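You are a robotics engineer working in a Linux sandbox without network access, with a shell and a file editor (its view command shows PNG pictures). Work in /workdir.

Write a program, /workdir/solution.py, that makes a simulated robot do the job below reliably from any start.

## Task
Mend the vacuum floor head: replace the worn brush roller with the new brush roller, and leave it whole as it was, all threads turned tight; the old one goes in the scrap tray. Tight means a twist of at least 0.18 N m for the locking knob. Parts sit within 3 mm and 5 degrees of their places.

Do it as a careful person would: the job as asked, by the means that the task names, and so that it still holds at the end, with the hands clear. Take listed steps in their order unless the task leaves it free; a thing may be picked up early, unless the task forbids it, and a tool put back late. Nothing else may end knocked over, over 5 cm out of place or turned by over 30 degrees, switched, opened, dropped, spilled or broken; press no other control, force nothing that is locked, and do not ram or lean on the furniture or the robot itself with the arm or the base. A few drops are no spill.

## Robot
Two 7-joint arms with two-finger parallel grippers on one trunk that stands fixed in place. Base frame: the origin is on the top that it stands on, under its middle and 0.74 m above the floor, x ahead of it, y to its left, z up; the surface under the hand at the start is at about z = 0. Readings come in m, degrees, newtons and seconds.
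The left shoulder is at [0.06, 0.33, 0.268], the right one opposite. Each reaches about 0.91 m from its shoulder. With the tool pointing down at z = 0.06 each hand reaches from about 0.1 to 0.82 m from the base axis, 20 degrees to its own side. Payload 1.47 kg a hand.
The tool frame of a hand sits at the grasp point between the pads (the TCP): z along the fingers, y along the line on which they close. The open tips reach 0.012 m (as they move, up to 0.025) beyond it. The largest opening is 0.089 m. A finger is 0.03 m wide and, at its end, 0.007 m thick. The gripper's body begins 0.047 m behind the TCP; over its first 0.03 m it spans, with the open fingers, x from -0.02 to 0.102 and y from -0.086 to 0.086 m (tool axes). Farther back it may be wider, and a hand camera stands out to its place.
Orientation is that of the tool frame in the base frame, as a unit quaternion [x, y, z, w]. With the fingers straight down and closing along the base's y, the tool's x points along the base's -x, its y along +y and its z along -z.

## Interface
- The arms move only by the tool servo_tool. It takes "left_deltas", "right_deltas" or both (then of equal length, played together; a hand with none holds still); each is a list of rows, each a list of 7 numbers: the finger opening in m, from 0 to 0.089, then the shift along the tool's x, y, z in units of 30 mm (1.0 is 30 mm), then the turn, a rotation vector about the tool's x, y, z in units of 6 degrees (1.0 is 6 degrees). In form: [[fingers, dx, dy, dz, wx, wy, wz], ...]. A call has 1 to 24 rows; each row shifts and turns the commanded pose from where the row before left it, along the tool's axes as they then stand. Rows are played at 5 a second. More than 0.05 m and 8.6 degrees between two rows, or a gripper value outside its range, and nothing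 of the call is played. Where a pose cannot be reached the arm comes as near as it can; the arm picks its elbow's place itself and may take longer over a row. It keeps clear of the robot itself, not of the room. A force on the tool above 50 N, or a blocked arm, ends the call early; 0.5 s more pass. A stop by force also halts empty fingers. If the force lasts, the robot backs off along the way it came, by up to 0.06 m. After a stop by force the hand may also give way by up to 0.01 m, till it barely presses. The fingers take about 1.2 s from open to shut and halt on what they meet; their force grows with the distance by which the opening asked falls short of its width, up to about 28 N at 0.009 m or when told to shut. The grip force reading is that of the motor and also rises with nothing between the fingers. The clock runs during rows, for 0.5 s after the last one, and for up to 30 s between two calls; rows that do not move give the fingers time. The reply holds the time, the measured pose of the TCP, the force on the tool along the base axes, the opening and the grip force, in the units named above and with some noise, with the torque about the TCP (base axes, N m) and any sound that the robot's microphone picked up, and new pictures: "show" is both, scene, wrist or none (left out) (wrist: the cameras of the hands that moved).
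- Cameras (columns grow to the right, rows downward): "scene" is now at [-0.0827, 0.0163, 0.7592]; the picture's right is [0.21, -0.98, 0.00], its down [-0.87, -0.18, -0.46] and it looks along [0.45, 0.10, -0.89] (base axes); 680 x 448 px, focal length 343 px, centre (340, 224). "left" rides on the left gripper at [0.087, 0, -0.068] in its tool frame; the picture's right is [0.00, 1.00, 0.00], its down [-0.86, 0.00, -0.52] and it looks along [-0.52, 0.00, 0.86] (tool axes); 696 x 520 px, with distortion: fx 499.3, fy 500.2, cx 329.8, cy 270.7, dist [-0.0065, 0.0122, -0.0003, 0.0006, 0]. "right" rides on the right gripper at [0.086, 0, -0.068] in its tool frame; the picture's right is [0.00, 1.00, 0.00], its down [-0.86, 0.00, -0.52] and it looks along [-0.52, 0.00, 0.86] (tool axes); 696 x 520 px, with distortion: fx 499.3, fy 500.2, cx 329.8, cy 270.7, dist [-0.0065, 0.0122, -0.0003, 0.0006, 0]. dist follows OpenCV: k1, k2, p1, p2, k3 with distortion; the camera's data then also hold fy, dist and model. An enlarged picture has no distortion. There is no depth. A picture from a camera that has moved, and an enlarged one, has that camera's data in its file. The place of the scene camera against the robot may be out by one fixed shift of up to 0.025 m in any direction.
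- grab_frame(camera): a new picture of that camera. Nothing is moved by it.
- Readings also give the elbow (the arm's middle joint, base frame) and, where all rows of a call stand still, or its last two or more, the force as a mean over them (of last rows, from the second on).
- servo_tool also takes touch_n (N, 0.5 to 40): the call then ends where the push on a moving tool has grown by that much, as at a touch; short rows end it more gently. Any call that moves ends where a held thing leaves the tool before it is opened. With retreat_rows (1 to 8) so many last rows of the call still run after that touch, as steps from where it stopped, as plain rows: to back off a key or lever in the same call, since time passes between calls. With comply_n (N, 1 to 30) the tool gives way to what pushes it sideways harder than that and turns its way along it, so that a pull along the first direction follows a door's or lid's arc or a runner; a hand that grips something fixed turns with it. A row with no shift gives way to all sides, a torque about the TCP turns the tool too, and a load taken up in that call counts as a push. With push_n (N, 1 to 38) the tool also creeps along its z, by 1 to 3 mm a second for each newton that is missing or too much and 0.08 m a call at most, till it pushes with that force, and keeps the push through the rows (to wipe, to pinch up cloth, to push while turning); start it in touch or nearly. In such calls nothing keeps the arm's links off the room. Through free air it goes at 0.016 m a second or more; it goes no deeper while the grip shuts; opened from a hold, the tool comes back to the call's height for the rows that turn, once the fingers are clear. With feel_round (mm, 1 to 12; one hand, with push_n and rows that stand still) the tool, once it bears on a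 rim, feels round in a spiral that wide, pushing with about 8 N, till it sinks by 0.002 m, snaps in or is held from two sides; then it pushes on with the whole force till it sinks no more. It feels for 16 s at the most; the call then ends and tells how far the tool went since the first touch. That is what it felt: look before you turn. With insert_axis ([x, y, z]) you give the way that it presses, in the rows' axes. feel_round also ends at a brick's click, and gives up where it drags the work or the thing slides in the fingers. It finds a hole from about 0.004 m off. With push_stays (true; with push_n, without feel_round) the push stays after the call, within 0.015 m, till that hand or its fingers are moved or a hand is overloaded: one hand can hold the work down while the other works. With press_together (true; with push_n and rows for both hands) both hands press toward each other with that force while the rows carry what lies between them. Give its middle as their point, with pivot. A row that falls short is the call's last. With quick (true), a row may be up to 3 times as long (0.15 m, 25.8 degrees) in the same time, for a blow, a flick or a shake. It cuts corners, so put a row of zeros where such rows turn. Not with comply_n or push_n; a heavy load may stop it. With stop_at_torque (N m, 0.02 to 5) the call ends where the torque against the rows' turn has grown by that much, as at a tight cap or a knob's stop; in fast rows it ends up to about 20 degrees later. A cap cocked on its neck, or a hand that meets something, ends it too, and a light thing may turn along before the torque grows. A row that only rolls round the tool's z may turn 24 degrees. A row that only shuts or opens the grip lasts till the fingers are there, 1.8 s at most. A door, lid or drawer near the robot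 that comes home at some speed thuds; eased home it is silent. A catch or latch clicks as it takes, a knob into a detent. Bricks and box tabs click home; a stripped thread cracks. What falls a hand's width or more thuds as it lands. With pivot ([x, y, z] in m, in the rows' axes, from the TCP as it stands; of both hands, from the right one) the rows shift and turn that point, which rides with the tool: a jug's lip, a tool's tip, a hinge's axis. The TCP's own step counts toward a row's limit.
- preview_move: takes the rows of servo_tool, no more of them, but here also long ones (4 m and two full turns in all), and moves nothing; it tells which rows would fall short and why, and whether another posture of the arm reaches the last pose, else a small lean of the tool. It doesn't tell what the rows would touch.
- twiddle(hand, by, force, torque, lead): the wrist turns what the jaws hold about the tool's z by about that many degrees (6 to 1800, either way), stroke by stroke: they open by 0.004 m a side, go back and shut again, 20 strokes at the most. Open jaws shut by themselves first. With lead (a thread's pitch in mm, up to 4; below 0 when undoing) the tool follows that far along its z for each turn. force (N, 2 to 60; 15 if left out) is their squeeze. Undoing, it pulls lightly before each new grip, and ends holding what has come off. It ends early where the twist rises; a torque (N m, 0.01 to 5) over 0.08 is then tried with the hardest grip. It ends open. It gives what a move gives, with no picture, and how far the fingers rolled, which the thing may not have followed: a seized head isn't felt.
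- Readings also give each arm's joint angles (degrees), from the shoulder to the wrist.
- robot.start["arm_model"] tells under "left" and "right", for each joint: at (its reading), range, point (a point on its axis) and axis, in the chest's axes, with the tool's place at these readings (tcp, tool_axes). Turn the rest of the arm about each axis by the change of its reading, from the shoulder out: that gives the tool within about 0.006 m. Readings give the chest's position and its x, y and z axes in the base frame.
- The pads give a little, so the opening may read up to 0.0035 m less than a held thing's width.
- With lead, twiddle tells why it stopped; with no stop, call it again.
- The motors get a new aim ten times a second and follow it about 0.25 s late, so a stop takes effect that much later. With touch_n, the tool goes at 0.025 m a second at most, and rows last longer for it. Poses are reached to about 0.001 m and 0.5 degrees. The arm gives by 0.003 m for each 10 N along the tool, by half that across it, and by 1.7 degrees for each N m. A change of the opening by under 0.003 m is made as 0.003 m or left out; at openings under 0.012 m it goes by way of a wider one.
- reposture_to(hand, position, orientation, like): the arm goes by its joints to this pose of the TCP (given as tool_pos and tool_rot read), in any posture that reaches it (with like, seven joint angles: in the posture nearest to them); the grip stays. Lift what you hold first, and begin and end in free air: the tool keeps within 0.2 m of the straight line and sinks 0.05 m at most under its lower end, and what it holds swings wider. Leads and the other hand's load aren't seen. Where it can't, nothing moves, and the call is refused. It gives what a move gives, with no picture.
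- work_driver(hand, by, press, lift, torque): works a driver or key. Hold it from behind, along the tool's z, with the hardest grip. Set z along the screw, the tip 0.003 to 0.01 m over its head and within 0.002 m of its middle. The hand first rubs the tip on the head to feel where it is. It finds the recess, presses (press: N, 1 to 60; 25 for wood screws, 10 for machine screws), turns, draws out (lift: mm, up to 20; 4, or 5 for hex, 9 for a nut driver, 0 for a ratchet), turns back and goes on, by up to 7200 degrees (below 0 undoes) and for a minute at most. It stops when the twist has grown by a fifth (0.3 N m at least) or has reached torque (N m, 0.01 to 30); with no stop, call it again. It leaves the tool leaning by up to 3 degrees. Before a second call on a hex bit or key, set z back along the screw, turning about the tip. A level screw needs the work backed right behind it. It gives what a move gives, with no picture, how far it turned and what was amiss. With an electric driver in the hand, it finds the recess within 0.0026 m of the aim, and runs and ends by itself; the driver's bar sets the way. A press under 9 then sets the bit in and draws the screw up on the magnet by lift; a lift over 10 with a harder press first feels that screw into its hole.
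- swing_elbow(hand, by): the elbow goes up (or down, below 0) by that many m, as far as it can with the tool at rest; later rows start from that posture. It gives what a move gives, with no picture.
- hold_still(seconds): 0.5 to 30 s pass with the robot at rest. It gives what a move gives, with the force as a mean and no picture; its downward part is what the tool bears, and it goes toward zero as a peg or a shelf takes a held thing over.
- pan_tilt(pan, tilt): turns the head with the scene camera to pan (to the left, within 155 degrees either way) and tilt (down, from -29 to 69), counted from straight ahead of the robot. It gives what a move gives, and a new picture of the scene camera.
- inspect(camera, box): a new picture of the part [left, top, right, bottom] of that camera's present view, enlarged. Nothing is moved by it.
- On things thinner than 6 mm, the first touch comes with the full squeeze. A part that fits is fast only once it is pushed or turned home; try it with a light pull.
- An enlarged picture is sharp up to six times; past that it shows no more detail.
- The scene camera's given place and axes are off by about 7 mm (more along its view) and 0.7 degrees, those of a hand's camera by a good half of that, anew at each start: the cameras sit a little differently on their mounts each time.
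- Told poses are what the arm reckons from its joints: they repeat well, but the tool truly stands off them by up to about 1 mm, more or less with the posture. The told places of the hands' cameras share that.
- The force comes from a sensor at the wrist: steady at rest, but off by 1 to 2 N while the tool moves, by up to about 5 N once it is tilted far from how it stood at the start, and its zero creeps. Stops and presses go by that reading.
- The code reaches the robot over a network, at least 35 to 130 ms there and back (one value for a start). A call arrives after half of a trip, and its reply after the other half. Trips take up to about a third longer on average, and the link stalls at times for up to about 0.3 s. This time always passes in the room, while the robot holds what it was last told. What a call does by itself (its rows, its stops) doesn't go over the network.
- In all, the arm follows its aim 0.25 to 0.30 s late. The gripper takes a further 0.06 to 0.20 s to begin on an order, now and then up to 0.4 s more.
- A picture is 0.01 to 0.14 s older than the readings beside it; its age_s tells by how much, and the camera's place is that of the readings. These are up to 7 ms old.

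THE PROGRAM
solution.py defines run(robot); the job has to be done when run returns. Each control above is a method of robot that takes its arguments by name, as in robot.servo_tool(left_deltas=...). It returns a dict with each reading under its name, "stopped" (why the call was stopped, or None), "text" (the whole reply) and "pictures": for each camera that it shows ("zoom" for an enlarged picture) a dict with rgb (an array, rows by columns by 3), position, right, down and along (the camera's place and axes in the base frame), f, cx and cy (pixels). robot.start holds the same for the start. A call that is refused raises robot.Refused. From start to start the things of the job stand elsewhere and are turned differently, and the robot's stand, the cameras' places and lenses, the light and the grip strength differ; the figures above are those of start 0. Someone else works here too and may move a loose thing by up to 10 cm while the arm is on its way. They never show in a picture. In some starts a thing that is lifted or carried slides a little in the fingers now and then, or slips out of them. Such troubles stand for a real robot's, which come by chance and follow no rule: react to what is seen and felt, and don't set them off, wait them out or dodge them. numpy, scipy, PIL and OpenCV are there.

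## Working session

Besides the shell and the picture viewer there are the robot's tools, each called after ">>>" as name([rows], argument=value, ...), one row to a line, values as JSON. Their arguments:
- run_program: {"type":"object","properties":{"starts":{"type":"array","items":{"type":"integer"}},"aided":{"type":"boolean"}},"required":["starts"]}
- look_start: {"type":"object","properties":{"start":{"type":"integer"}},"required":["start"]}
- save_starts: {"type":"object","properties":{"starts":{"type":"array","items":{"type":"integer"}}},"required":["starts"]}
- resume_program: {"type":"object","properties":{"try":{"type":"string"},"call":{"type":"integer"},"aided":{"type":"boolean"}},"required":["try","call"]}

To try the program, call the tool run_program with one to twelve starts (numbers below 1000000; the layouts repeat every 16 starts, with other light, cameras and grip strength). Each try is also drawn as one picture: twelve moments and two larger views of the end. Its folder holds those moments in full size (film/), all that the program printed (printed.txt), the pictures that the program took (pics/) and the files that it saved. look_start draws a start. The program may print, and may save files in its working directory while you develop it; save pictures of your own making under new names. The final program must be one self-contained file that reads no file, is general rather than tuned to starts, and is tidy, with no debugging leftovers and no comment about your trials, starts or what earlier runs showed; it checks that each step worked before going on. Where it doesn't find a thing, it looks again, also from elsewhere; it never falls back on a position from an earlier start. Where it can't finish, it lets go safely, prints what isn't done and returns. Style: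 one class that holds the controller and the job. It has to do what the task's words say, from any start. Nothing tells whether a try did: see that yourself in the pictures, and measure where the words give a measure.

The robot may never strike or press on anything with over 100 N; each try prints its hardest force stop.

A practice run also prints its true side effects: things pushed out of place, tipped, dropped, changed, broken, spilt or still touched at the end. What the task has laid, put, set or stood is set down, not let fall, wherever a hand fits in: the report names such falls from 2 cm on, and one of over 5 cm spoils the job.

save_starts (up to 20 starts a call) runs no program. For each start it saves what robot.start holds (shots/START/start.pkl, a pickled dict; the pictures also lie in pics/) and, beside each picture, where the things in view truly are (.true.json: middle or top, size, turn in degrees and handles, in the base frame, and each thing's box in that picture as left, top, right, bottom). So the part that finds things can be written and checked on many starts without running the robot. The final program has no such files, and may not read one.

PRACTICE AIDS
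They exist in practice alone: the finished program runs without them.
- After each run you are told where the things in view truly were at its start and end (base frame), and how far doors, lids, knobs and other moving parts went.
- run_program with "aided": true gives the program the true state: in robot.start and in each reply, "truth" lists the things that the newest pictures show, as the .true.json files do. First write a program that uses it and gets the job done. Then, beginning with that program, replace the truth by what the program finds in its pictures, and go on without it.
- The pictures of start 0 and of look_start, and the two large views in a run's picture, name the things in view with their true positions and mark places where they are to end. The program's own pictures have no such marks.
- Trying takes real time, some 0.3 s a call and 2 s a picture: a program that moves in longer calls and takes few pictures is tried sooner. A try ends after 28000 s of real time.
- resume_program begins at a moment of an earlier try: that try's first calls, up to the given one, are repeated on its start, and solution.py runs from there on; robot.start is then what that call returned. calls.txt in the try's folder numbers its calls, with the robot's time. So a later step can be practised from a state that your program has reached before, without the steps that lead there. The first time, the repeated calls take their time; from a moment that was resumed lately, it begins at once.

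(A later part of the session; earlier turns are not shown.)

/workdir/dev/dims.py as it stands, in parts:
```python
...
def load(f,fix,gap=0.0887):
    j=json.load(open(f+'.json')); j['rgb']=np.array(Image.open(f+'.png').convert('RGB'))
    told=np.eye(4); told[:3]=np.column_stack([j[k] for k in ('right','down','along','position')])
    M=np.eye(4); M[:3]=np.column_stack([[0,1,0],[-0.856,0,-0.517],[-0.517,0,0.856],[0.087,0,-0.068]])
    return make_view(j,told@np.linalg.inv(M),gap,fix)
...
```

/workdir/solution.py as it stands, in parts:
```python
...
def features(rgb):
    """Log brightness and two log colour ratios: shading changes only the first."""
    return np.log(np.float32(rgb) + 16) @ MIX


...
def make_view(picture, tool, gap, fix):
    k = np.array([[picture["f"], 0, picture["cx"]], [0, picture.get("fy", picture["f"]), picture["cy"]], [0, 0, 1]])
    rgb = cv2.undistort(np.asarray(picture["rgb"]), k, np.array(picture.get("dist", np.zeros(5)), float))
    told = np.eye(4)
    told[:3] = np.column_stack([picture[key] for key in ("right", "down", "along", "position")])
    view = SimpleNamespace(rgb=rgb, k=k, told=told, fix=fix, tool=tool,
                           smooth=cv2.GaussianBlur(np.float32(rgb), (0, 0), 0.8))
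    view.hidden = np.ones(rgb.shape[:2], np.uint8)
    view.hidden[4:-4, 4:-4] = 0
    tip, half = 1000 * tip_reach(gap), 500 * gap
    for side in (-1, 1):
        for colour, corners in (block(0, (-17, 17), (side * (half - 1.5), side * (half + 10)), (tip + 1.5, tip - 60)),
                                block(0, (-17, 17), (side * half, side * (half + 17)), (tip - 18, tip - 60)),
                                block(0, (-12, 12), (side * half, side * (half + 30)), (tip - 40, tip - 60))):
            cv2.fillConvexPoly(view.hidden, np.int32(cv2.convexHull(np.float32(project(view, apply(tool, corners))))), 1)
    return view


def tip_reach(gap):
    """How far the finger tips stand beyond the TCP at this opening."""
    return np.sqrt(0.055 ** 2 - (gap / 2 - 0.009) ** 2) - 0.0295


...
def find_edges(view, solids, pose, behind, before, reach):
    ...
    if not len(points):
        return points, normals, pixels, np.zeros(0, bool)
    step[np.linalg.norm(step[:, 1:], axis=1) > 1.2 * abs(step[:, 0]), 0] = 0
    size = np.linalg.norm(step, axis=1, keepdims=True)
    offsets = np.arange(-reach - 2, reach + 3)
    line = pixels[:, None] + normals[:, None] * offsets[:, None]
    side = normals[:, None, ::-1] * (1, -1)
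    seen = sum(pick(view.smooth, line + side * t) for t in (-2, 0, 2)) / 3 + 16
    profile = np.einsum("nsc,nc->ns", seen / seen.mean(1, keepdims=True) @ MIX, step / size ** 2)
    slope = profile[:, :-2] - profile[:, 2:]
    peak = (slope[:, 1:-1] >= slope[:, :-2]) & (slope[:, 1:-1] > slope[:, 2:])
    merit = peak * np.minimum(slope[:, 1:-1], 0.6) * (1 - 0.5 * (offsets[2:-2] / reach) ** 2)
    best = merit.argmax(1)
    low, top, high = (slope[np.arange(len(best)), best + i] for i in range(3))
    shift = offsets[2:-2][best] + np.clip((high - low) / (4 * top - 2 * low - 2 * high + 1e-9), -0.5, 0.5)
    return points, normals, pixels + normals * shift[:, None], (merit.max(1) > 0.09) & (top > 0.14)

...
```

View /workdir/pics/a.png

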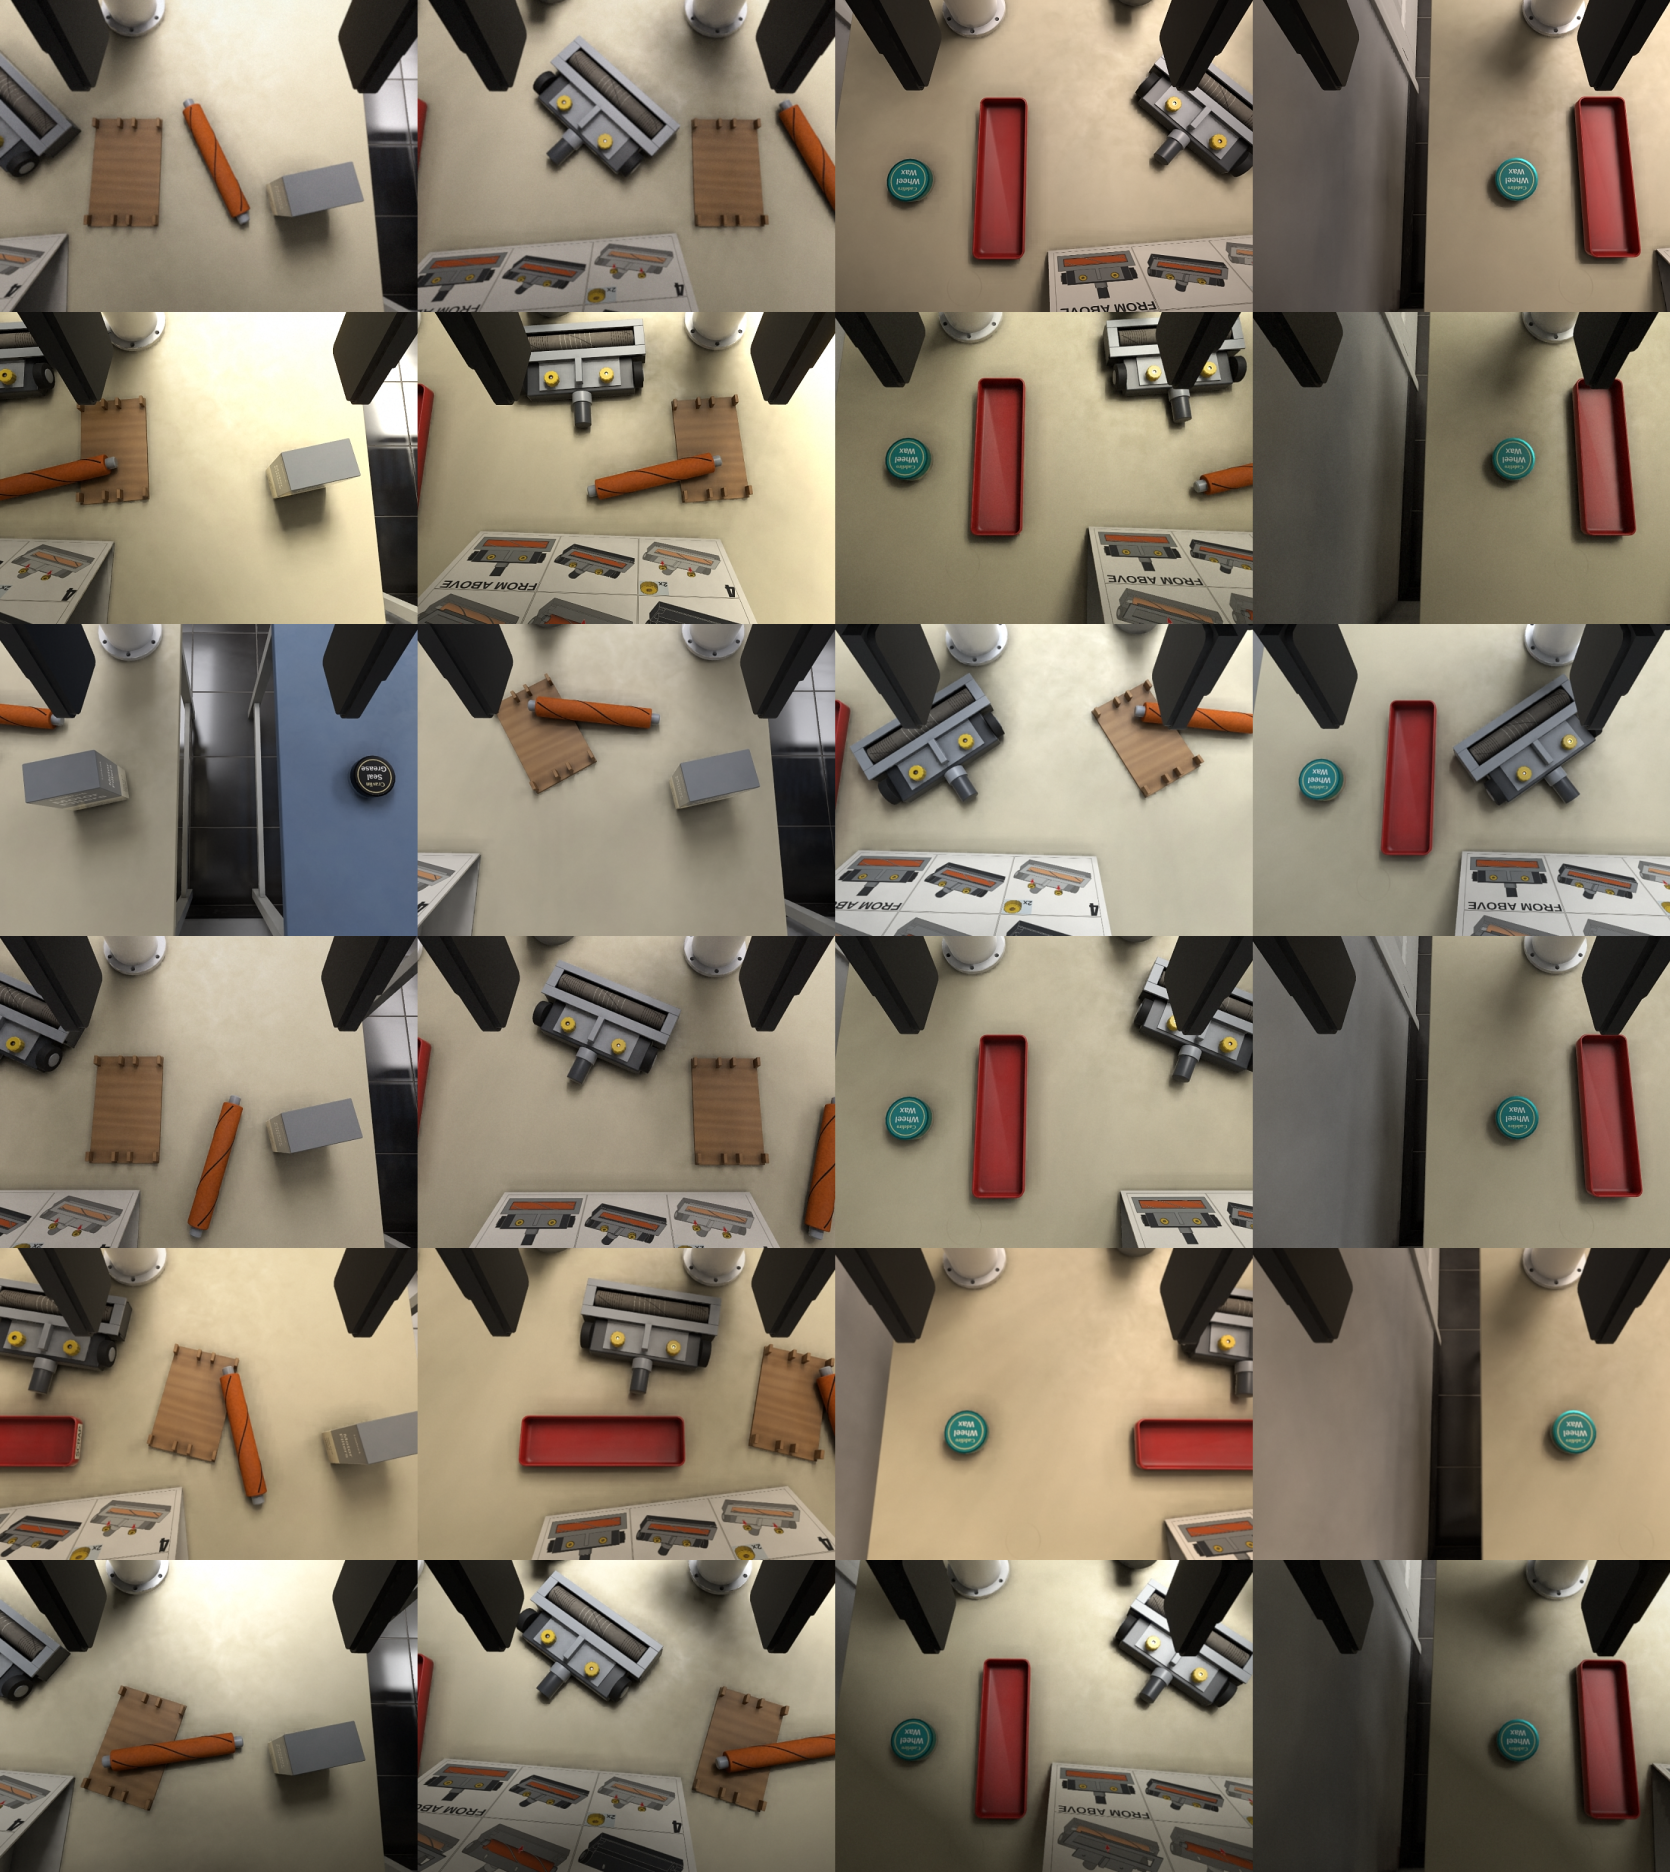

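```bash
cd /workdir && tail -2 runs/015_start0/log.txt | cut -c1-200; grep -n "^grip" runs/015_start0/log.txt | head -4; python3 - <<'EOF'
import json,numpy as np,glob,pickle
for s in range(16):
    T={}
    for f in glob.glob(f'/workdir/shots/{s}/pics/*.true.json'):
        for t in json.load(open(f))['things']:
            if 'centre' in t: T[t['name']]=t
    for f in glob.glob(f'/workdir/runs/01[01]_start{s}/log.pkl'):
        for l in pickle.load(open(f,'rb'))[:4]:
            for t in l['truth']:
                if 'centre' in t: T.setdefault(t['name'],t)
    o=f'{s:2d}'
    for n in ('vacuum floor head','new brush roller','scrap tray','motor filters box','leaflet'):
        t=T.get(n); o+=f" | {t['centre'][0]:.2f},{t['centre'][1]:.2f} {t['yaw']:.0f}" if t else ' | -'
    t=T.get('new brush roller')
    if t:
        d=np.array(t['centre'][:2])-[0.06,0.33]; o+=f"  r={np.hypot(*d):.3f} rel={(t['yaw']-np.degrees(np.arctan2(d[1],d[0]))+90)%180-90:.0f} z={t['centre'][2]} top={t['foot_top_z']}"
    print(o)
EOF
```

```text
[('vacuum floor', [0.304, 0.063, 0.024], -139.0, 0), ('locking knob', [0.35, 0.086, 0.039], -80.0, 0), ('locking knob', [0.278, -0.113, 0.007], 10.0, 0)]
grip 0.036 0.036 0.1 [0.1, -0.2, 0.2]
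23:grip 0.036 0.036 0.0 [0.1, 0.0, 0.4]
24:grip 0 0.0248 27.8 [0.2, 0.4, 0.3]
28:grip 0.036 0.036 0.0 [-0.1, 0.2, 0.3]
29:grip 0 0.0248 28.4 [0.2, 0.5, 0.5]
 0 | 0.31,0.06 -137 | 0.34,0.43 -146 | 0.40,-0.26 -90 | 0.43,0.64 -78 | 0.66,0.12 -90  r=0.300 rel=15 z=0.018 top=[0.0, 0.036]
 1 | 0.40,0.10 -99 | 0.24,0.39 102 | 0.40,-0.26 -90 | 0.43,0.64 -78 | 0.66,0.20 -91  r=0.187 rel=85 z=0.024 top=[-0.001, 0.048]
 2 | 0.30,0.09 -133 | 0.37,0.49 -154 | 0.40,-0.26 -90 | 0.43,0.64 -78 | 0.61,0.04 -86  r=0.351 rel=-2 z=0.018 top=[0.0, 0.036]
 3 | 0.31,0.08 -128 | 0.21,0.45 170 | 0.35,-0.26 -90 | 0.38,0.64 -78 | 0.62,0.15 -90  r=0.195 rel=-49 z=0.018 top=[0.0, 0.036]
 4 | 0.33,0.11 -100 | 0.31,0.45 131 | 0.40,-0.26 -90 | 0.43,0.64 -78 | 0.63,0.21 -100  r=0.277 rel=-74 z=0.022 top=[-0.001, 0.045]
 5 | 0.19,0.07 -86 | 0.38,0.20 103 | 0.35,-0.26 -90 | 0.38,0.64 -78 | 0.58,0.10 -92  r=0.346 rel=-55 z=0.022 top=[-0.001, 0.045]
 6 | 0.20,0.10 -66 | 0.34,0.47 148 | - | 0.33,0.64 -78 | 0.57,0.09 -89  r=0.314 rel=-59 z=0.018 top=[0.0, 0.036]
 7 | 0.23,0.08 -81 | 0.37,0.40 -113 | 0.30,-0.26 -90 | 0.33,0.64 -78 | 0.56,0.09 -87  r=0.319 rel=54 z=0.023 top=[-0.001, 0.047]
 8 | 0.31,-0.38 -55 | 0.24,0.10 84 | - | 0.38,0.29 -78 | 0.58,-0.31 -91  r=0.293 rel=-44 z=0.022 top=[-0.001, 0.045]
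 9 | 0.25,0.10 -114 | 0.49,0.50 -17 | 0.40,-0.26 -90 | 0.43,0.64 -78 | 0.63,0.15 -90  r=0.458 rel=-38 z=0.018 top=[0.0, 0.036]
10 | 0.19,0.07 -86 | 0.35,0.42 173 | 0.35,-0.31 -90 | 0.38,0.59 -78 | 0.48,-0.03 -89  r=0.309 rel=-24 z=0.018 top=[0.0, 0.036]
11 | 0.31,0.07 -128 | 0.30,0.47 5 | 0.40,-0.26 -90 | 0.43,0.64 -78 | 0.58,0.02 -90  r=0.274 rel=-26 z=0.018 top=[0.0, 0.036]
12 | 0.25,0.19 -99 | 0.42,0.54 -167 | 0.43,0.12 180 | 0.43,0.74 -78 | 0.63,0.24 -83  r=0.414 rel=-18 z=0.021 top=[-0.002, 0.045]
13 | 0.25,0.06 -127 | 0.43,0.42 -81 | 0.40,-0.26 -90 | 0.43,0.64 -78 | 0.56,0.03 -94  r=0.383 rel=85 z=0.024 top=[-0.001, 0.048]
14 | 0.26,0.06 -115 | 0.14,0.44 -9 | 0.30,-0.26 -90 | 0.33,0.64 -78 | 0.52,0.18 -90  r=0.138 rel=-65 z=0.018 top=[0.0, 0.036]
15 | 0.22,0.08 -84 | 0.24,0.41 -117 | 0.30,-0.26 -90 | 0.33,0.64 -78 | 0.52,0.22 -90  r=0.195 rel=39 z=0.024 top=[-0.001, 0.049]
```

```bash
cd /workdir
cat > dev/sight.py <<'EOF'
"""Replaces the worn brush roller of a vacuum floor head.

Things are found by fitting models of their shapes to the hand cameras' pictures. Poses are 4 x 4 matrices in the
base frame. A hand's pose has its origin at the TCP, z up along the fingers and x the way its camera looks.
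"""
import itertools
from types import SimpleNamespace

import cv2
import numpy as np
from scipy.optimize import least_squares
from scipy.spatial.transform import Rotation


# ---------------------------------------------------------------------------------------------------- geometry

def frame(x=0.0, y=0.0, z=0.0, yaw=0.0, pitch=0.0, roll=0.0):
    pose = np.eye(4)
    pose[:3, :3] = Rotation.from_euler("ZYX", (yaw, pitch, roll), degrees=True).as_matrix()
    pose[:3, 3] = x, y, z
    return pose


def apply(pose, points):
    return np.asarray(points, float) @ pose[:3, :3].T + pose[:3, 3]


def relative(base, pose):
    return np.linalg.inv(base) @ pose


def raised(pose, by):
    return frame(z=by) @ pose


def angles(pose):
    """Yaw, pitch and roll in degrees."""
    return Rotation.from_matrix(pose[:3, :3]).as_euler("ZYX", degrees=True)


def apart(a, b):
    """Distance (m) and angle (degrees) between two poses."""
    step = relative(a, b)
    return np.linalg.norm(step[:3, 3]), np.degrees(Rotation.from_matrix(step[:3, :3]).magnitude())


def wrap(angle):
    return (angle + 180) % 360 - 180


def spread(places, yaws, points):
    """The points (x, y) of an outline at each of the places, turned by each place's yaw."""
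    spots = (places[:, 0] + 1j * places[:, 1])[:, None] + np.exp(1j * np.radians(yaws))[:, None] * (points[:, :2] @ (1, 1j))
    return np.stack([spots.real, spots.imag], -1)


def patch(low, high):
    """Points that cover a level rectangle."""
    axes = [np.linspace(a, b, int((b - a) / 0.02) + 2) for a, b in zip(low, high)]
    return np.array(list(itertools.product(*axes, [0.0])))


# ------------------------------------------------------------------------------------------------------ shapes
# A shape is a list of convex solids (colour, corners), the hindmost first. Measures are given in mm.

TABLE, BODY, PLATE, YELLOW, ORANGE, WORN, STEEL, RED, HOLE, HIDDEN = range(10)
COLOURS = np.float32([[196, 186, 150], [62, 63, 68], [150, 153, 156], [220, 185, 45], [190, 85, 25], [115, 103, 88],
                      [140, 142, 146], [150, 35, 35], [62, 63, 68], [40, 40, 40]])
SIDES = (-1, 1)


def block(colour, x, y, z):
    return colour, np.array(list(itertools.product(x, y, z))) / 1000


def drum(colour, axis, span, centre, radius):
    turn = np.linspace(0, 2 * np.pi, 24, endpoint=False)
    ring = np.c_[np.cos(turn), np.sin(turn)] * radius + centre
    return colour, np.vstack([np.insert(ring, axis, end, axis=1) for end in span]) / 1000


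def roller(colour):
    return [*(drum(STEEL, 0, (105 * s, 120 * s), (0, 0), 9) for s in SIDES), drum(colour, 0, (-105, 105), (0, 0), 18)]


def placed(shape, pose):
    return [(colour, apply(pose, corners)) for colour, corners in shape]


# The head and its sole plate have their origin on the table between the studs, with x toward the neck.
SHELL = [block(BODY, (-44, 24.4), (-99, 99), (3, 28)), drum(BODY, 0, (44.3, 84.3), (0, 20.3), 14.7),
         drum(PLATE, 0, (24.4, 44.3), (0, 20.3), 17.5), block(BODY, (-44, 24.4), (-99, 99), (28,)),
         *(drum(BODY, 1, (100 * s, 115.3 * s), (-4, 25.3), 23.8) for s in SIDES),
         block(BODY, (-108.3, -43.7), (-125, 125), (0, 38.5))]
STUDS = [drum(STEEL, 2, (28, 44), (0, 50 * s), 2.4) for s in SIDES]
SOLE = [block(PLATE, (-36, 18.2), (-75, 75), (28, 32)), block(PLATE, (-38, -36), (-75, 75), (28, 46)),
        block(PLATE, (-108.5, -95), (-122.4, 122.4), (43, 46)), block(PLATE, (-54.6, -36), (-122.4, 122.4), (43, 46)),
        *(block(PLATE, (-108.5, -36), (105.6 * s, 122.4 * s), (43, 46)) for s in SIDES)]
KNOB = [drum(YELLOW, 2, (0, 14), (0, 0), 12.4)]
TRAY = [block(RED, (-139, 139), (-41.5, 41.5), (0, 30))]


# ------------------------------------------------------------------------------------------------------ vision

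MIX = np.float32([[1 / 3, 2, 0], [1 / 3, -2, 2], [1 / 3, 0, -2]])
CELL = 0.004
CORNER = np.array([-0.1, -0.9])
GRID = CORNER + CELL * np.stack(np.meshgrid(np.arange(225), np.arange(450)), -1)


def features(rgb):
    """Log brightness and two log colour ratios: shading changes only the first."""
    return np.log(np.float32(rgb) + 16) @ MIX


SHADES = features(COLOURS)


def tip_reach(gap):
    """How far the finger tips stand beyond the TCP at this opening."""
    return np.sqrt(0.055 ** 2 - (gap / 2 - 0.009) ** 2) - 0.0295


def make_view(picture, hand_pose, gap, fix):
    """A picture ready for measuring. fix corrects the camera's told place; hidden marks the fingers and the rim."""
    lens = np.array([[picture["f"], 0, picture["cx"]], [0, picture.get("fy", picture["f"]), picture["cy"]], [0, 0, 1]])
    rgb = cv2.undistort(np.asarray(picture["rgb"]), lens, np.array(picture.get("dist", np.zeros(5)), float))
    told = np.eye(4)
    told[:3] = np.column_stack([picture[key] for key in ("right", "down", "along", "position")])
    view = SimpleNamespace(lens=lens, told=told, fix=fix, rgb=cv2.GaussianBlur(np.float32(rgb), (0, 0), 0.8),
                           hidden=np.ones(rgb.shape[:2], np.uint8))
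    view.hidden[4:-4, 4:-4] = 0
    tip, half = -1000 * tip_reach(gap), 500 * gap
    for s in SIDES:
        for _, corners in (block(HIDDEN, (-17, 17), (s * (half - 1.5), s * (half + 10)), (tip - 1.5, tip + 60)),
                           block(HIDDEN, (-17, 17), (s * half, s * (half + 17)), (tip + 18, tip + 60)),
                           block(HIDDEN, (-12, 12), (s * half, s * (half + 30)), (tip + 40, tip + 60))):
            cv2.fillConvexPoly(view.hidden, cv2.convexHull(np.int32(project(view, apply(hand_pose, corners)))), 1)
    return view


def project(view, points, fix=None):
    camera = view.told @ frame(*(view.fix if fix is None else fix))
    rays = (points - camera[:3, 3]) @ camera[:3, :3] @ view.lens.T
    return rays[..., :2] / np.maximum(rays[..., 2:], 0.01)


def sample(image, pixels, mode=cv2.INTER_LINEAR):
    return cv2.remap(image, np.float32(pixels), None, mode, borderMode=cv2.BORDER_REPLICATE)


def paint(shape, to_pixels, size):
    """Draws a shape: gives an image of colour numbers and each solid's outline as numbers of its corners."""
    labels, outlines = np.zeros(size, np.uint8), []
    for colour, corners in shape:
        pixels = np.float32(np.clip(to_pixels(corners), -3000, 3000))
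        outlines.append(cv2.convexHull(pixels, returnPoints=False)[:, 0])
        cv2.fillConvexPoly(labels, np.int32(np.round(pixels[outlines[-1]] * 16)), colour, shift=4)
    return labels, outlines


def outline(view, shape, pose, behind, before):
    """The visible outline of a shape: its points, their normals in the picture and the colour step across them."""
    cover = [(HIDDEN, corners) for _, corners in before]
    labels, hulls = paint([*behind, *placed(shape, pose), *cover], lambda p: project(view, p), view.hidden.shape)
    labels[view.hidden > 0] = HIDDEN
    a, b, colour = map(np.concatenate, zip(*((corners[hull], corners[np.roll(hull, -1)], np.full(len(hull), colour))
                                             for (colour, corners), hull in zip(shape, hulls[len(behind):]))))
    along = project(view, apply(pose, b)) - project(view, apply(pose, a))
    length = np.linalg.norm(along, axis=1) + 1e-9
    count = np.clip(np.round(length / 6), 1, 150).astype(int)
    edge = np.repeat(np.arange(len(a)), count)
    share = (np.arange(len(edge)) - np.repeat(np.cumsum(count) - count, count) + 0.5) / count[edge]
    points = a[edge] + (b - a)[edge] * share[:, None]
    normals = (along[:, ::-1] * (1, -1) / length[:, None])[edge]
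    across = project(view, apply(pose, points)) + normals * np.array([-2, 2, 4])[:, None, None]
    inner, outer, farther = sample(labels, across, cv2.INTER_NEAREST)
    step = SHADES[inner] - SHADES[outer]
    keep = (inner == colour[edge]) & (outer == farther) & (outer != HIDDEN) & (np.linalg.norm(step, axis=1) > 0.3)
    return points[keep], normals[keep], step[keep]


def find_edges(view, shape, pose, behind, before, reach):
    """Pairs outline points with picture edges of the right colours within reach (pixels).
    Gives the paired points, their normals, the edges' pixels and the number of points that were tried."""
    points, normals, step = outline(view, shape, pose, behind, before)
    if not len(points):
        return points, normals, normals, 0
    pixels = project(view, apply(pose, points))
    step[np.linalg.norm(step[:, 1:], axis=1) > 1.2 * abs(step[:, 0]), 0] = 0
    offsets = np.arange(-reach - 2, reach + 3)
    line = pixels[:, None] + normals[:, None] * offsets[:, None]
    seen = sum(sample(view.rgb, line + normals[:, None, ::-1] * (t, -t)) for t in (-2, 0, 2)) / 3 + 16
    profile = np.einsum("nsc,nc->ns", seen / seen.mean(1, keepdims=True) @ MIX, step / (step ** 2).sum(1)[:, None])
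    slope = profile[:, :-2] - profile[:, 2:]
    peak = (slope[:, 1:-1] >= slope[:, :-2]) & (slope[:, 1:-1] > slope[:, 2:])
    merit = peak * np.minimum(slope[:, 1:-1], 0.6) * (1 - 0.5 * (offsets[2:-2] / reach) ** 2)
    best = merit.argmax(1)
    low, top, high = (slope[np.arange(len(best)), best + i] for i in range(3))
    shift = offsets[2:-2][best] + np.clip((high - low) / (4 * top - 2 * low - 2 * high + 1e-9), -0.5, 0.5)
    found = (merit.max(1) > 0.07) & (top > 0.11)
    return points[found], normals[found], (pixels + normals * shift[:, None])[found], len(points)


def fit(views, shape, start, slack, behind=(), before=(), reaches=(12, 6, 3), calibrate=False):
    """Moves a shape onto the edges in the views. slack tells how free it is along and about its own axes.
    Gives the pose and the share of the outline that lies on edges. With calibrate the views' fix is fitted too."""
    fix_slack = np.array([0.005, 0.005, 0.008, 0.6, 0.6, 0.6])
    scale = np.r_[slack, fix_slack * calibrate]
    free = scale > 0
    state = np.r_[np.zeros(6), views[0].fix]

    def misfit(x):
        state[free] = x * scale[free]
        pose, fix = start @ frame(*state[:6]), state[6:] if calibrate else None
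        return np.concatenate([((project(view, apply(pose, points), fix) - pixels) * normals).sum(1)
                               for view, (points, normals, pixels, _) in zip(views, edges)] + [0.5 * x])

    for reach in reaches:
        edges = [find_edges(view, shape, start @ frame(*state[:6]), behind, before, reach) for view in views]
        if sum(len(points) for points, *_ in edges) < 12:
            return start, 0.0
        best = least_squares(misfit, state[free] / scale[free], loss="cauchy", f_scale=reach / 4, max_nfev=15).x
        errors = misfit(best)[:-len(best)]
        if calibrate:
            views[0].fix[:] = state[6:]
    return start @ frame(*state[:6]), (abs(errors) < 2).sum() / sum(tried for *_, tried in edges)


def split_table(view):
    """Which pixels show bare table (the large, smooth, beige regions), and each pixel's colour against the table's."""
    colours = features(cv2.GaussianBlur(view.rgb, (0, 0), 1.3))
    change = np.linalg.norm(np.dstack(np.gradient(colours * np.float32([1, 0.6, 0.6]), axis=(0, 1))), axis=2)
    smooth = np.uint8((change < 0.006 + 2 * np.median(change)) & (view.hidden == 0))
    count, regions, stats, _ = cv2.connectedComponentsWithStats(cv2.erode(smooth, np.ones((5, 5))), connectivity=4)
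    area = stats[:, cv2.CC_STAT_AREA] * (np.arange(count) > 0)
    mean = np.stack([np.bincount(regions.ravel(), colours[..., c].ravel()) for c in range(3)], 1) / stats[:, -1:]
    main = np.argmax(area * np.clip(mean[:, 2], 0.01, 0.6) * (mean[:, 1] < 0.5))
    alike = (area > 300) & (abs(mean - mean[main]) < (0.7, 0.15, 0.15)).all(1)
    table = alike[regions] & (abs(colours - mean[main])[..., 1:] < 0.3).all(2)
    sums = cv2.blur(cv2.blur(np.dstack([colours, np.ones_like(change)]) * table[..., None], (101, 101)), (101, 101))
    local = (sums[..., :3] + 0.01 * mean[main]) / (sums[..., 3:] + 0.01)
    return cv2.dilate(np.uint8(table), np.ones((7, 7))), np.float32(colours - local)


def from_above(view, image, height):
    """An image of the view laid on the grid at that height, and which cells the view shows."""
    pixels = project(view, np.insert(GRID, 2, height, axis=2))
    return sample(image, pixels), sample(view.hidden, pixels, cv2.INTER_NEAREST) == 0


def read_map(cells, points):
    return sample(cells, (points[..., :2] - CORNER) / CELL)


def distance_map(free):
    return cv2.distanceTransform(np.uint8(free), cv2.DIST_L2, 5) * CELL


def candidates(views, shape, height, allowed):
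    """Level poses at which the colours in the views look most like the shape, with its origin at that height."""
    corners = np.vstack([corners for _, corners in shape])
    colours = sorted({colour for colour, _ in shape} - {STEEL})
    usual = SHADES[colours] - SHADES[TABLE]
    likeness, seen = np.zeros((*GRID.shape[:2], len(colours)), np.float32), 0
    for view in views:
        table, contrast = split_table(view)
        top, shown = from_above(view, np.dstack([contrast, table]), height + 0.8 * corners[:, 2].max())
        spreads = np.array([0.35, 0.15, 0.15]) + 0.25 * abs(usual) * (0, 1, 1)
        like = np.exp(-0.5 * (((top[..., None, :3] - usual) / spreads) ** 2).sum(-1))
        likeness += like * (1 - top[..., 3:]) * shown[..., None]
        seen = seen + shown
    likeness /= np.maximum(seen, 1)[..., None]
    size = int(np.linalg.norm(corners[:, :2], axis=1).max() / CELL) + 5
    yaws, scores = np.arange(0, 360 if size > 10 else 1, 6), []
    for yaw in yaws:
        labels, _ = paint(placed(shape, frame(yaw=yaw)), lambda p: p[:, :2] / CELL + size, (2 * size + 1,) * 2)
        ring = (cv2.dilate(labels, np.ones((7, 7))) > 0) & (cv2.dilate(labels, np.ones((3, 3))) == 0)
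        scores.append(sum(cv2.filter2D(likeness[..., i], -1, np.float32(
            (labels == colour) / (labels == colour).sum() - 0.7 * ring / ring.sum())) for i, colour in enumerate(colours)))
    score, best = np.max(scores, 0) * allowed / len(colours), np.argmax(scores, 0)
    for _ in range(3):
        cell = np.unravel_index(score.argmax(), score.shape)
        if score[cell] > 0.08:
            yield frame(*GRID[cell], height, yaws[best[cell]]), score[cell]
        score[np.linalg.norm(GRID - GRID[cell], axis=2) < 0.03] = 0
EOF
cat > dev/t1.py <<'EOF'
import sys; sys.path.insert(0,'dev')
from sight import *
import pickle,glob,time
from PIL import Image
FLIP=np.diag([-1.,1,-1,1])
def fromlog(l,fix):
    T=np.eye(4); T[:3,:3]=l['pose'][1]; T[:3,3]=l['pose'][0]
    return make_view(l['pic'],T@FLIP,l['gap'],fix)
def save(ims,cols,f='pics/a.png',sc=1):
    ims=[np.uint8(np.clip(i,0,255)) for i in ims]; ims+=[ims[0]*0]*(-len(ims)%cols)
    W=np.vstack([np.hstack(ims[i:i+cols]) for i in range(0,len(ims),cols)])
    Image.fromarray(cv2.resize(W,None,fx=sc,fy=sc,interpolation=cv2.INTER_AREA)).save(f)
FULL=SHELL+SOLE+placed(KNOB,frame(0,.05,.032))+placed(KNOB,frame(0,-.05,.032))
FLAT=(.02,.02,0,10,0,0); LOOSE=(.02,.02,.01,10,5,0)
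if __name__=='__main__':
  ims=[]
  for f in sorted(glob.glob('runs/01[01]_start*/log.pkl')):
    L=[l for l in pickle.load(open(f,'rb')) if l['tag']=='survey']
    V=[fromlog(l,np.zeros(6)) for l in L]; T={t['name']:t for l in L for t in l['truth'] if 'centre' in t}
    o=f.split('/')[1][9:]; t0=time.time()
    for name,shape,h,sl,off,dy in (('vacuum floor head',FULL,0,FLAT,-.0126,90),('new brush roller',roller(ORANGE),.02,LOOSE,0,0),('scrap tray',TRAY,0,FLAT,0,0)):
        o+=' |'
        for p,sc in candidates(V,shape,h,1):
            q,s=fit(V,shape,p,sl,reaches=(12,8,5)); e=np.linalg.norm(apply(q,[off,0,0])[:2]-T[name]['centre'][:2])*1000
            o+=f' [{sc:.2f} {s:.2f} {e:.0f}mm {(angles(q)[0]-dy-T[name]["yaw"]+90)%180-90:.0f}]'
    print(o,round(time.time()-t0,1))
    if len(ims)<24:
      for v in V:
        tb,c=split_table(v); im=v.rgb.copy(); im[tb==0]=im[tb==0]*0.6+np.array([0,0,100]); ims.append(im[::-1,::-1])
  save(ims,4,sc=0.5)
EOF
python3 dev/t1.py
```

```text
Traceback (most recent call last):
  File "/workdir/dev/t1.py", line 24, in <module>
    q,s=fit(V,shape,p,sl,reaches=(12,8,5)); e=np.linalg.norm(apply(q,[off,0,0])[:2]-T[name]['centre'][:2])*1000
                                                                                    ~^^^^^^
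KeyError: 'scrap tray'
```

View /workdir/pics/a.png

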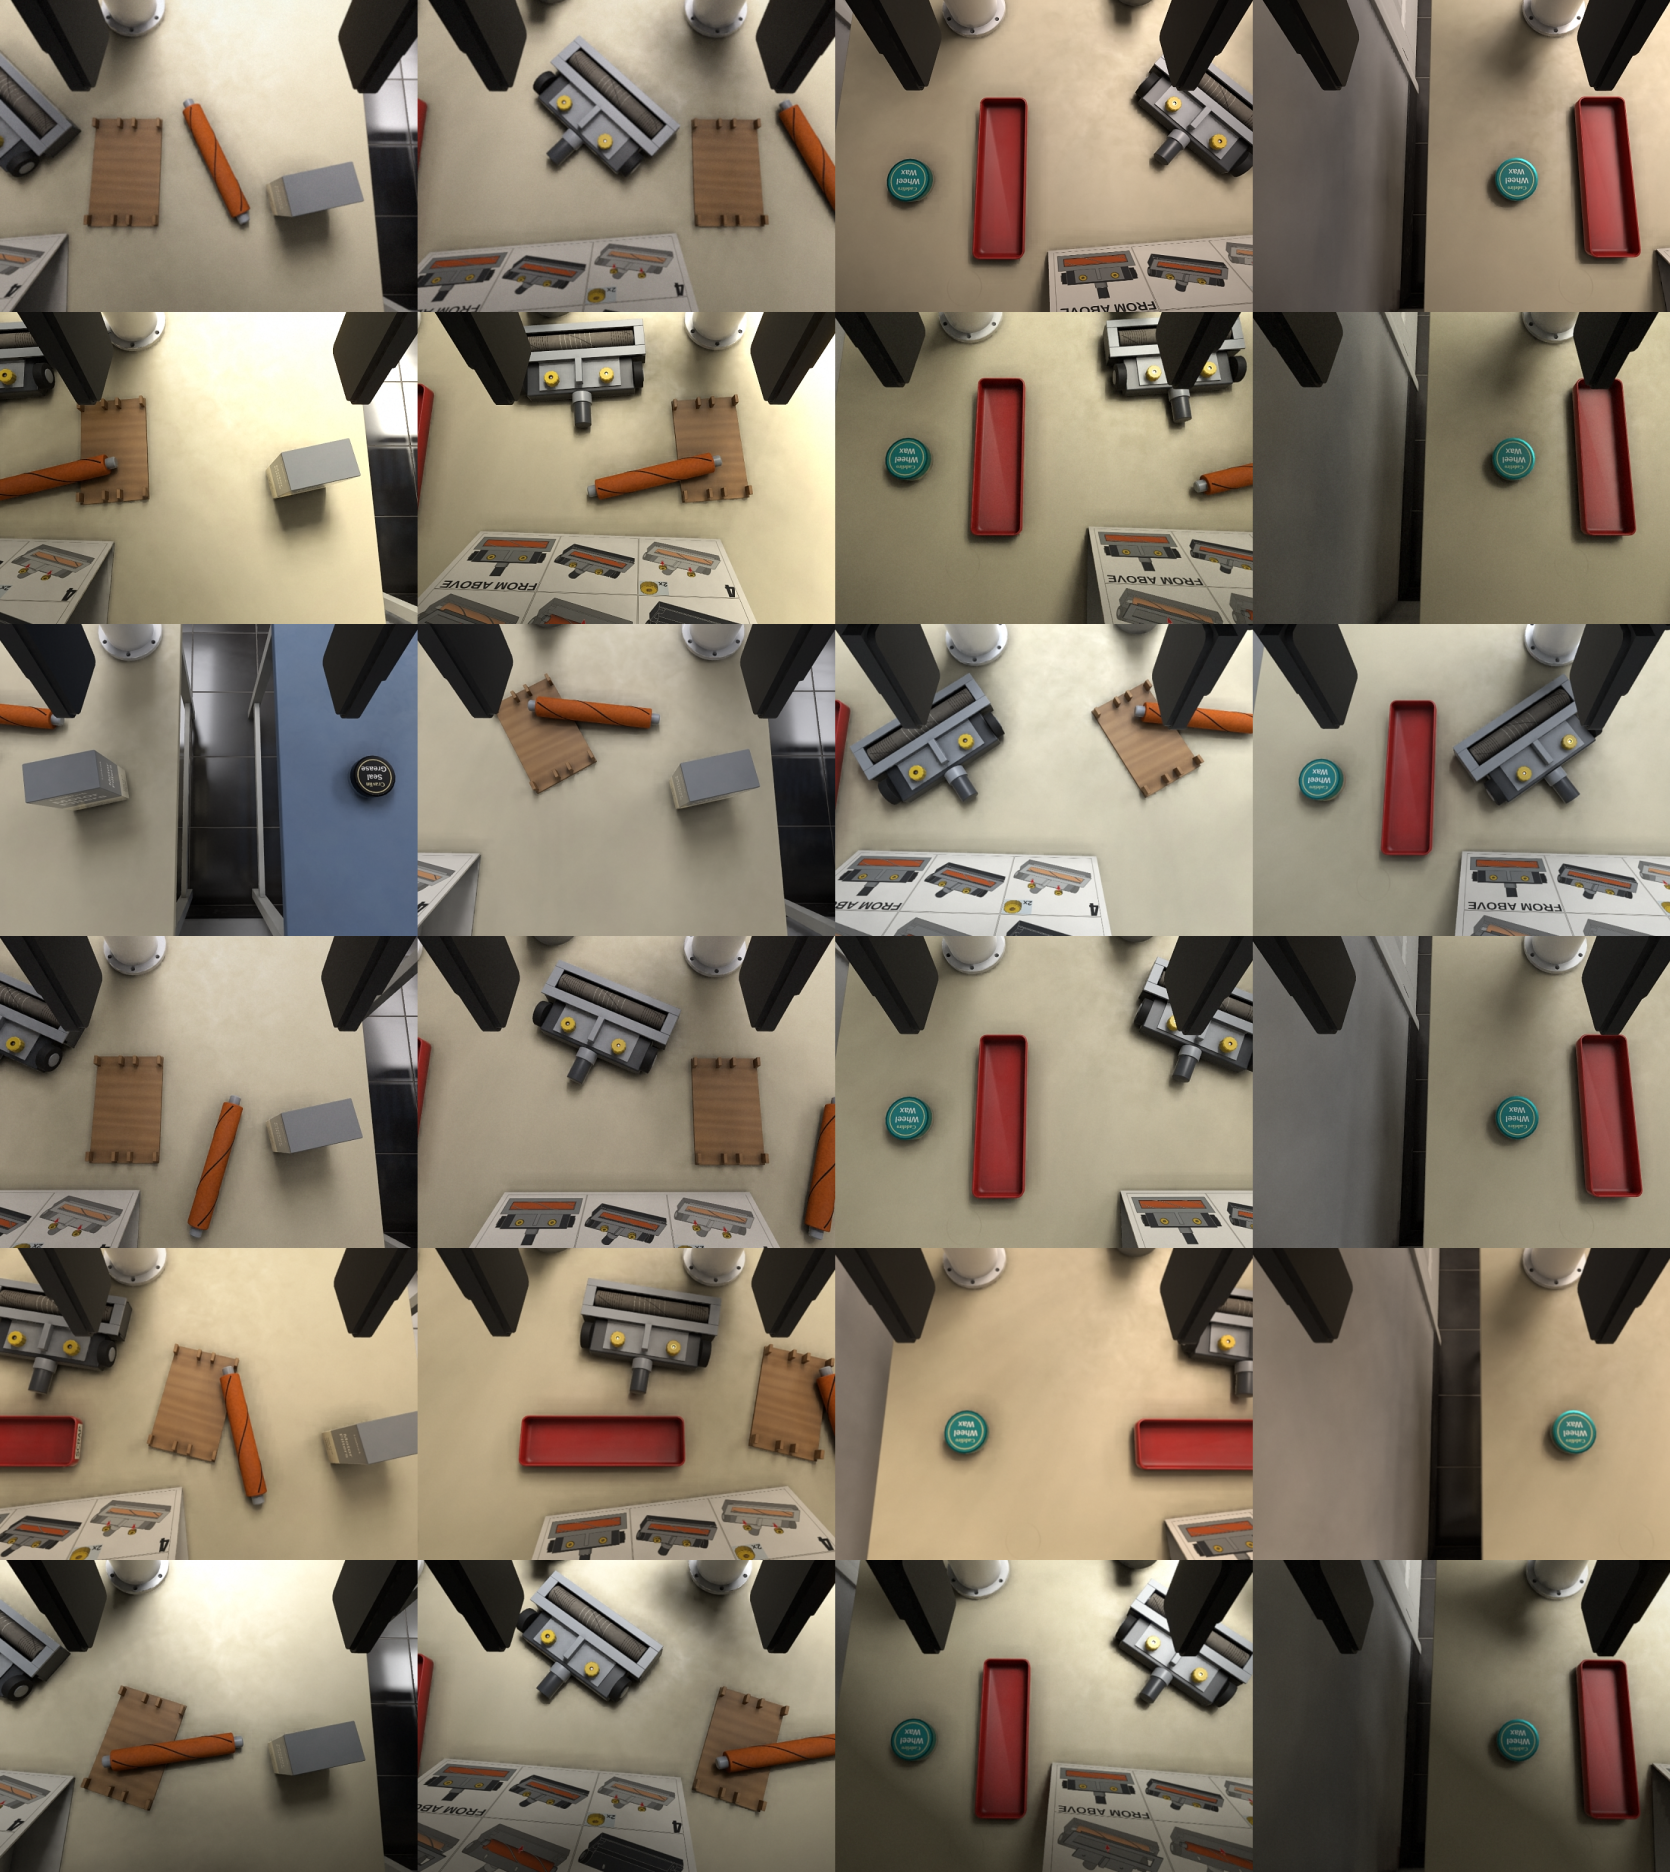

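```bash
cd /workdir && python3 - <<'EOF'
s=open('dev/t1.py').read()
s=s.replace("T={t['name']:t for l in L for t in l['truth'] if 'centre' in t}","T={t['name']:dict(t,centre=t.get('centre',t.get('top'))) for l in L for t in l['truth']}")
s=s.replace("""        o+=' |'\n""","""        o+=' |'; T.setdefault(name,dict(centre=[0,0,0],yaw=0))\n""")
open('dev/t1.py','w').write(s)
EOF
python3 dev/t1.py
```

```text
2 | [0.37 0.67 3mm -1] [0.19 0.28 30mm -0] [0.18 0.32 21mm -0] | [0.48 0.93 4mm -1] [0.41 0.62 22mm -1] [0.41 0.58 23mm -1] | [0.17 0.81 2mm -90] [0.15 0.63 11mm -90] [0.13 0.63 21mm -90] 2.1
4 | [0.36 0.76 2mm -0] [0.18 0.17 9mm -37] [0.17 0.40 31mm -0] | [0.52 0.92 2mm -0] [0.45 0.59 33mm -0] [0.43 0.60 17mm -0] | [0.15 0.85 3mm 90] [0.12 0.67 5mm 90] [0.11 0.63 28mm 90] 2.0
1 | [0.42 0.61 6mm 0] [0.21 0.11 8mm 35] [0.20 0.04 846mm 9] | [0.40 0.86 6mm 0] [0.33 0.46 41mm 0] [0.33 0.46 24mm -0] | [0.24 0.50 1mm 90] [0.20 0.31 18mm 90] [0.18 0.31 27mm 90] 2.1
10 | [0.32 0.49 4mm 0] [0.19 0.00 932mm -88] [0.18 0.00 872mm -88] | [0.43 0.94 3mm -1] [0.37 0.57 28mm -0] [0.35 0.51 32mm -1] | [0.20 0.51 2mm 90] [0.16 0.33 26mm 90] [0.16 0.36 38mm 90] 2.1
11 | [0.34 0.49 7mm -1] [0.18 0.04 841mm 38] [0.18 0.20 33mm -0] | [0.47 0.95 8mm 0] [0.41 0.57 29mm 0] [0.38 0.51 20mm 0] | [0.17 0.68 3mm 90] [0.14 0.49 32mm 90] [0.13 0.51 23mm 90] 2.1
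12 | [0.36 0.67 5mm -0] [0.19 0.16 6mm 35] [0.18 0.23 34mm -1] | [0.51 0.99 4mm -0] [0.44 0.52 26mm -0] [0.41 0.41 46mm 0] | [0.35 0.59 5mm -90] [0.29 0.51 15mm -90] [0.29 0.46 9mm -90] 2.1
13 | [0.32 0.56 5mm -0] [0.17 0.12 10mm 33] [0.17 0.23 34mm 0] | [0.43 0.67 4mm 1] [0.36 0.57 31mm -0] [0.35 0.47 38mm -0] | [0.19 0.66 2mm 90] [0.16 0.52 7mm 90] [0.15 0.52 25mm 90] 2.1
15 | [0.25 0.58 5mm -0] [0.17 0.00 925mm 90] [0.16 0.00 869mm -90] | [0.43 0.84 5mm 1] [0.37 0.52 43mm 1] [0.36 0.51 22mm 0] | [0.16 0.63 6mm -89] [0.13 0.48 32mm -90] [0.12 0.49 11mm -89] 2.0
3 | [0.30 0.53 3mm -0] [0.16 0.12 4mm 36] [0.16 0.16 23mm 10] | [0.53 0.84 3mm -0] [0.47 0.67 25mm 2] [0.42 0.48 23mm -0] | [0.15 0.57 3mm 90] [0.12 0.46 9mm 90] [0.12 0.42 30mm 90] 2.1
5 | [0.31 0.52 1mm 0] [0.17 0.14 8mm -37] [0.17 0.12 726mm 87] | [0.45 0.65 5mm -1] [0.37 0.43 33mm 2] [0.36 0.46 35mm -1] | [0.16 0.59 9mm 90] [0.13 0.38 31mm 89] [0.13 0.46 43mm -90] 2.1
6 | [0.33 0.72 5mm 1] [0.17 0.38 13mm 1] [0.17 0.14 8mm 37] | [0.46 0.90 5mm 0] [0.39 0.56 25mm 0] [0.36 0.57 16mm 0] | [0.18 0.69 2mm -90] [0.15 0.48 32mm -90] [0.14 0.51 4mm -90] 2.2
7 | [0.34 0.49 9mm -0] [0.17 0.13 9mm -34] [0.17 0.10 33mm -30] | [0.40 0.76 3mm -1] [0.35 0.52 19mm -1] [0.33 0.63 38mm -2] | [0.19 0.76 5mm -90] [0.16 0.57 32mm -90] [0.15 0.55 38mm 90] 2.2
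8 | [0.40 0.55 7mm -0] [0.21 0.35 21mm -0] [0.20 0.11 4mm 36] | [0.40 0.69 6mm -1] [0.34 0.42 18mm 7] [0.31 0.44 34mm 5] | [0.34 0.70 8mm 89] [0.30 0.55 40mm 89] [0.27 0.52 22mm 89] 2.2
9 | [0.41 0.73 6mm -0] [0.20 0.13 2mm 37] [0.19 0.05 894mm 24] | [0.56 0.95 4mm 0] [0.47 0.66 25mm 0] [0.44 0.46 38mm 0] | [0.24 0.80 5mm 90] [0.21 0.58 22mm 90] [0.18 0.59 19mm 90] 2.2
```

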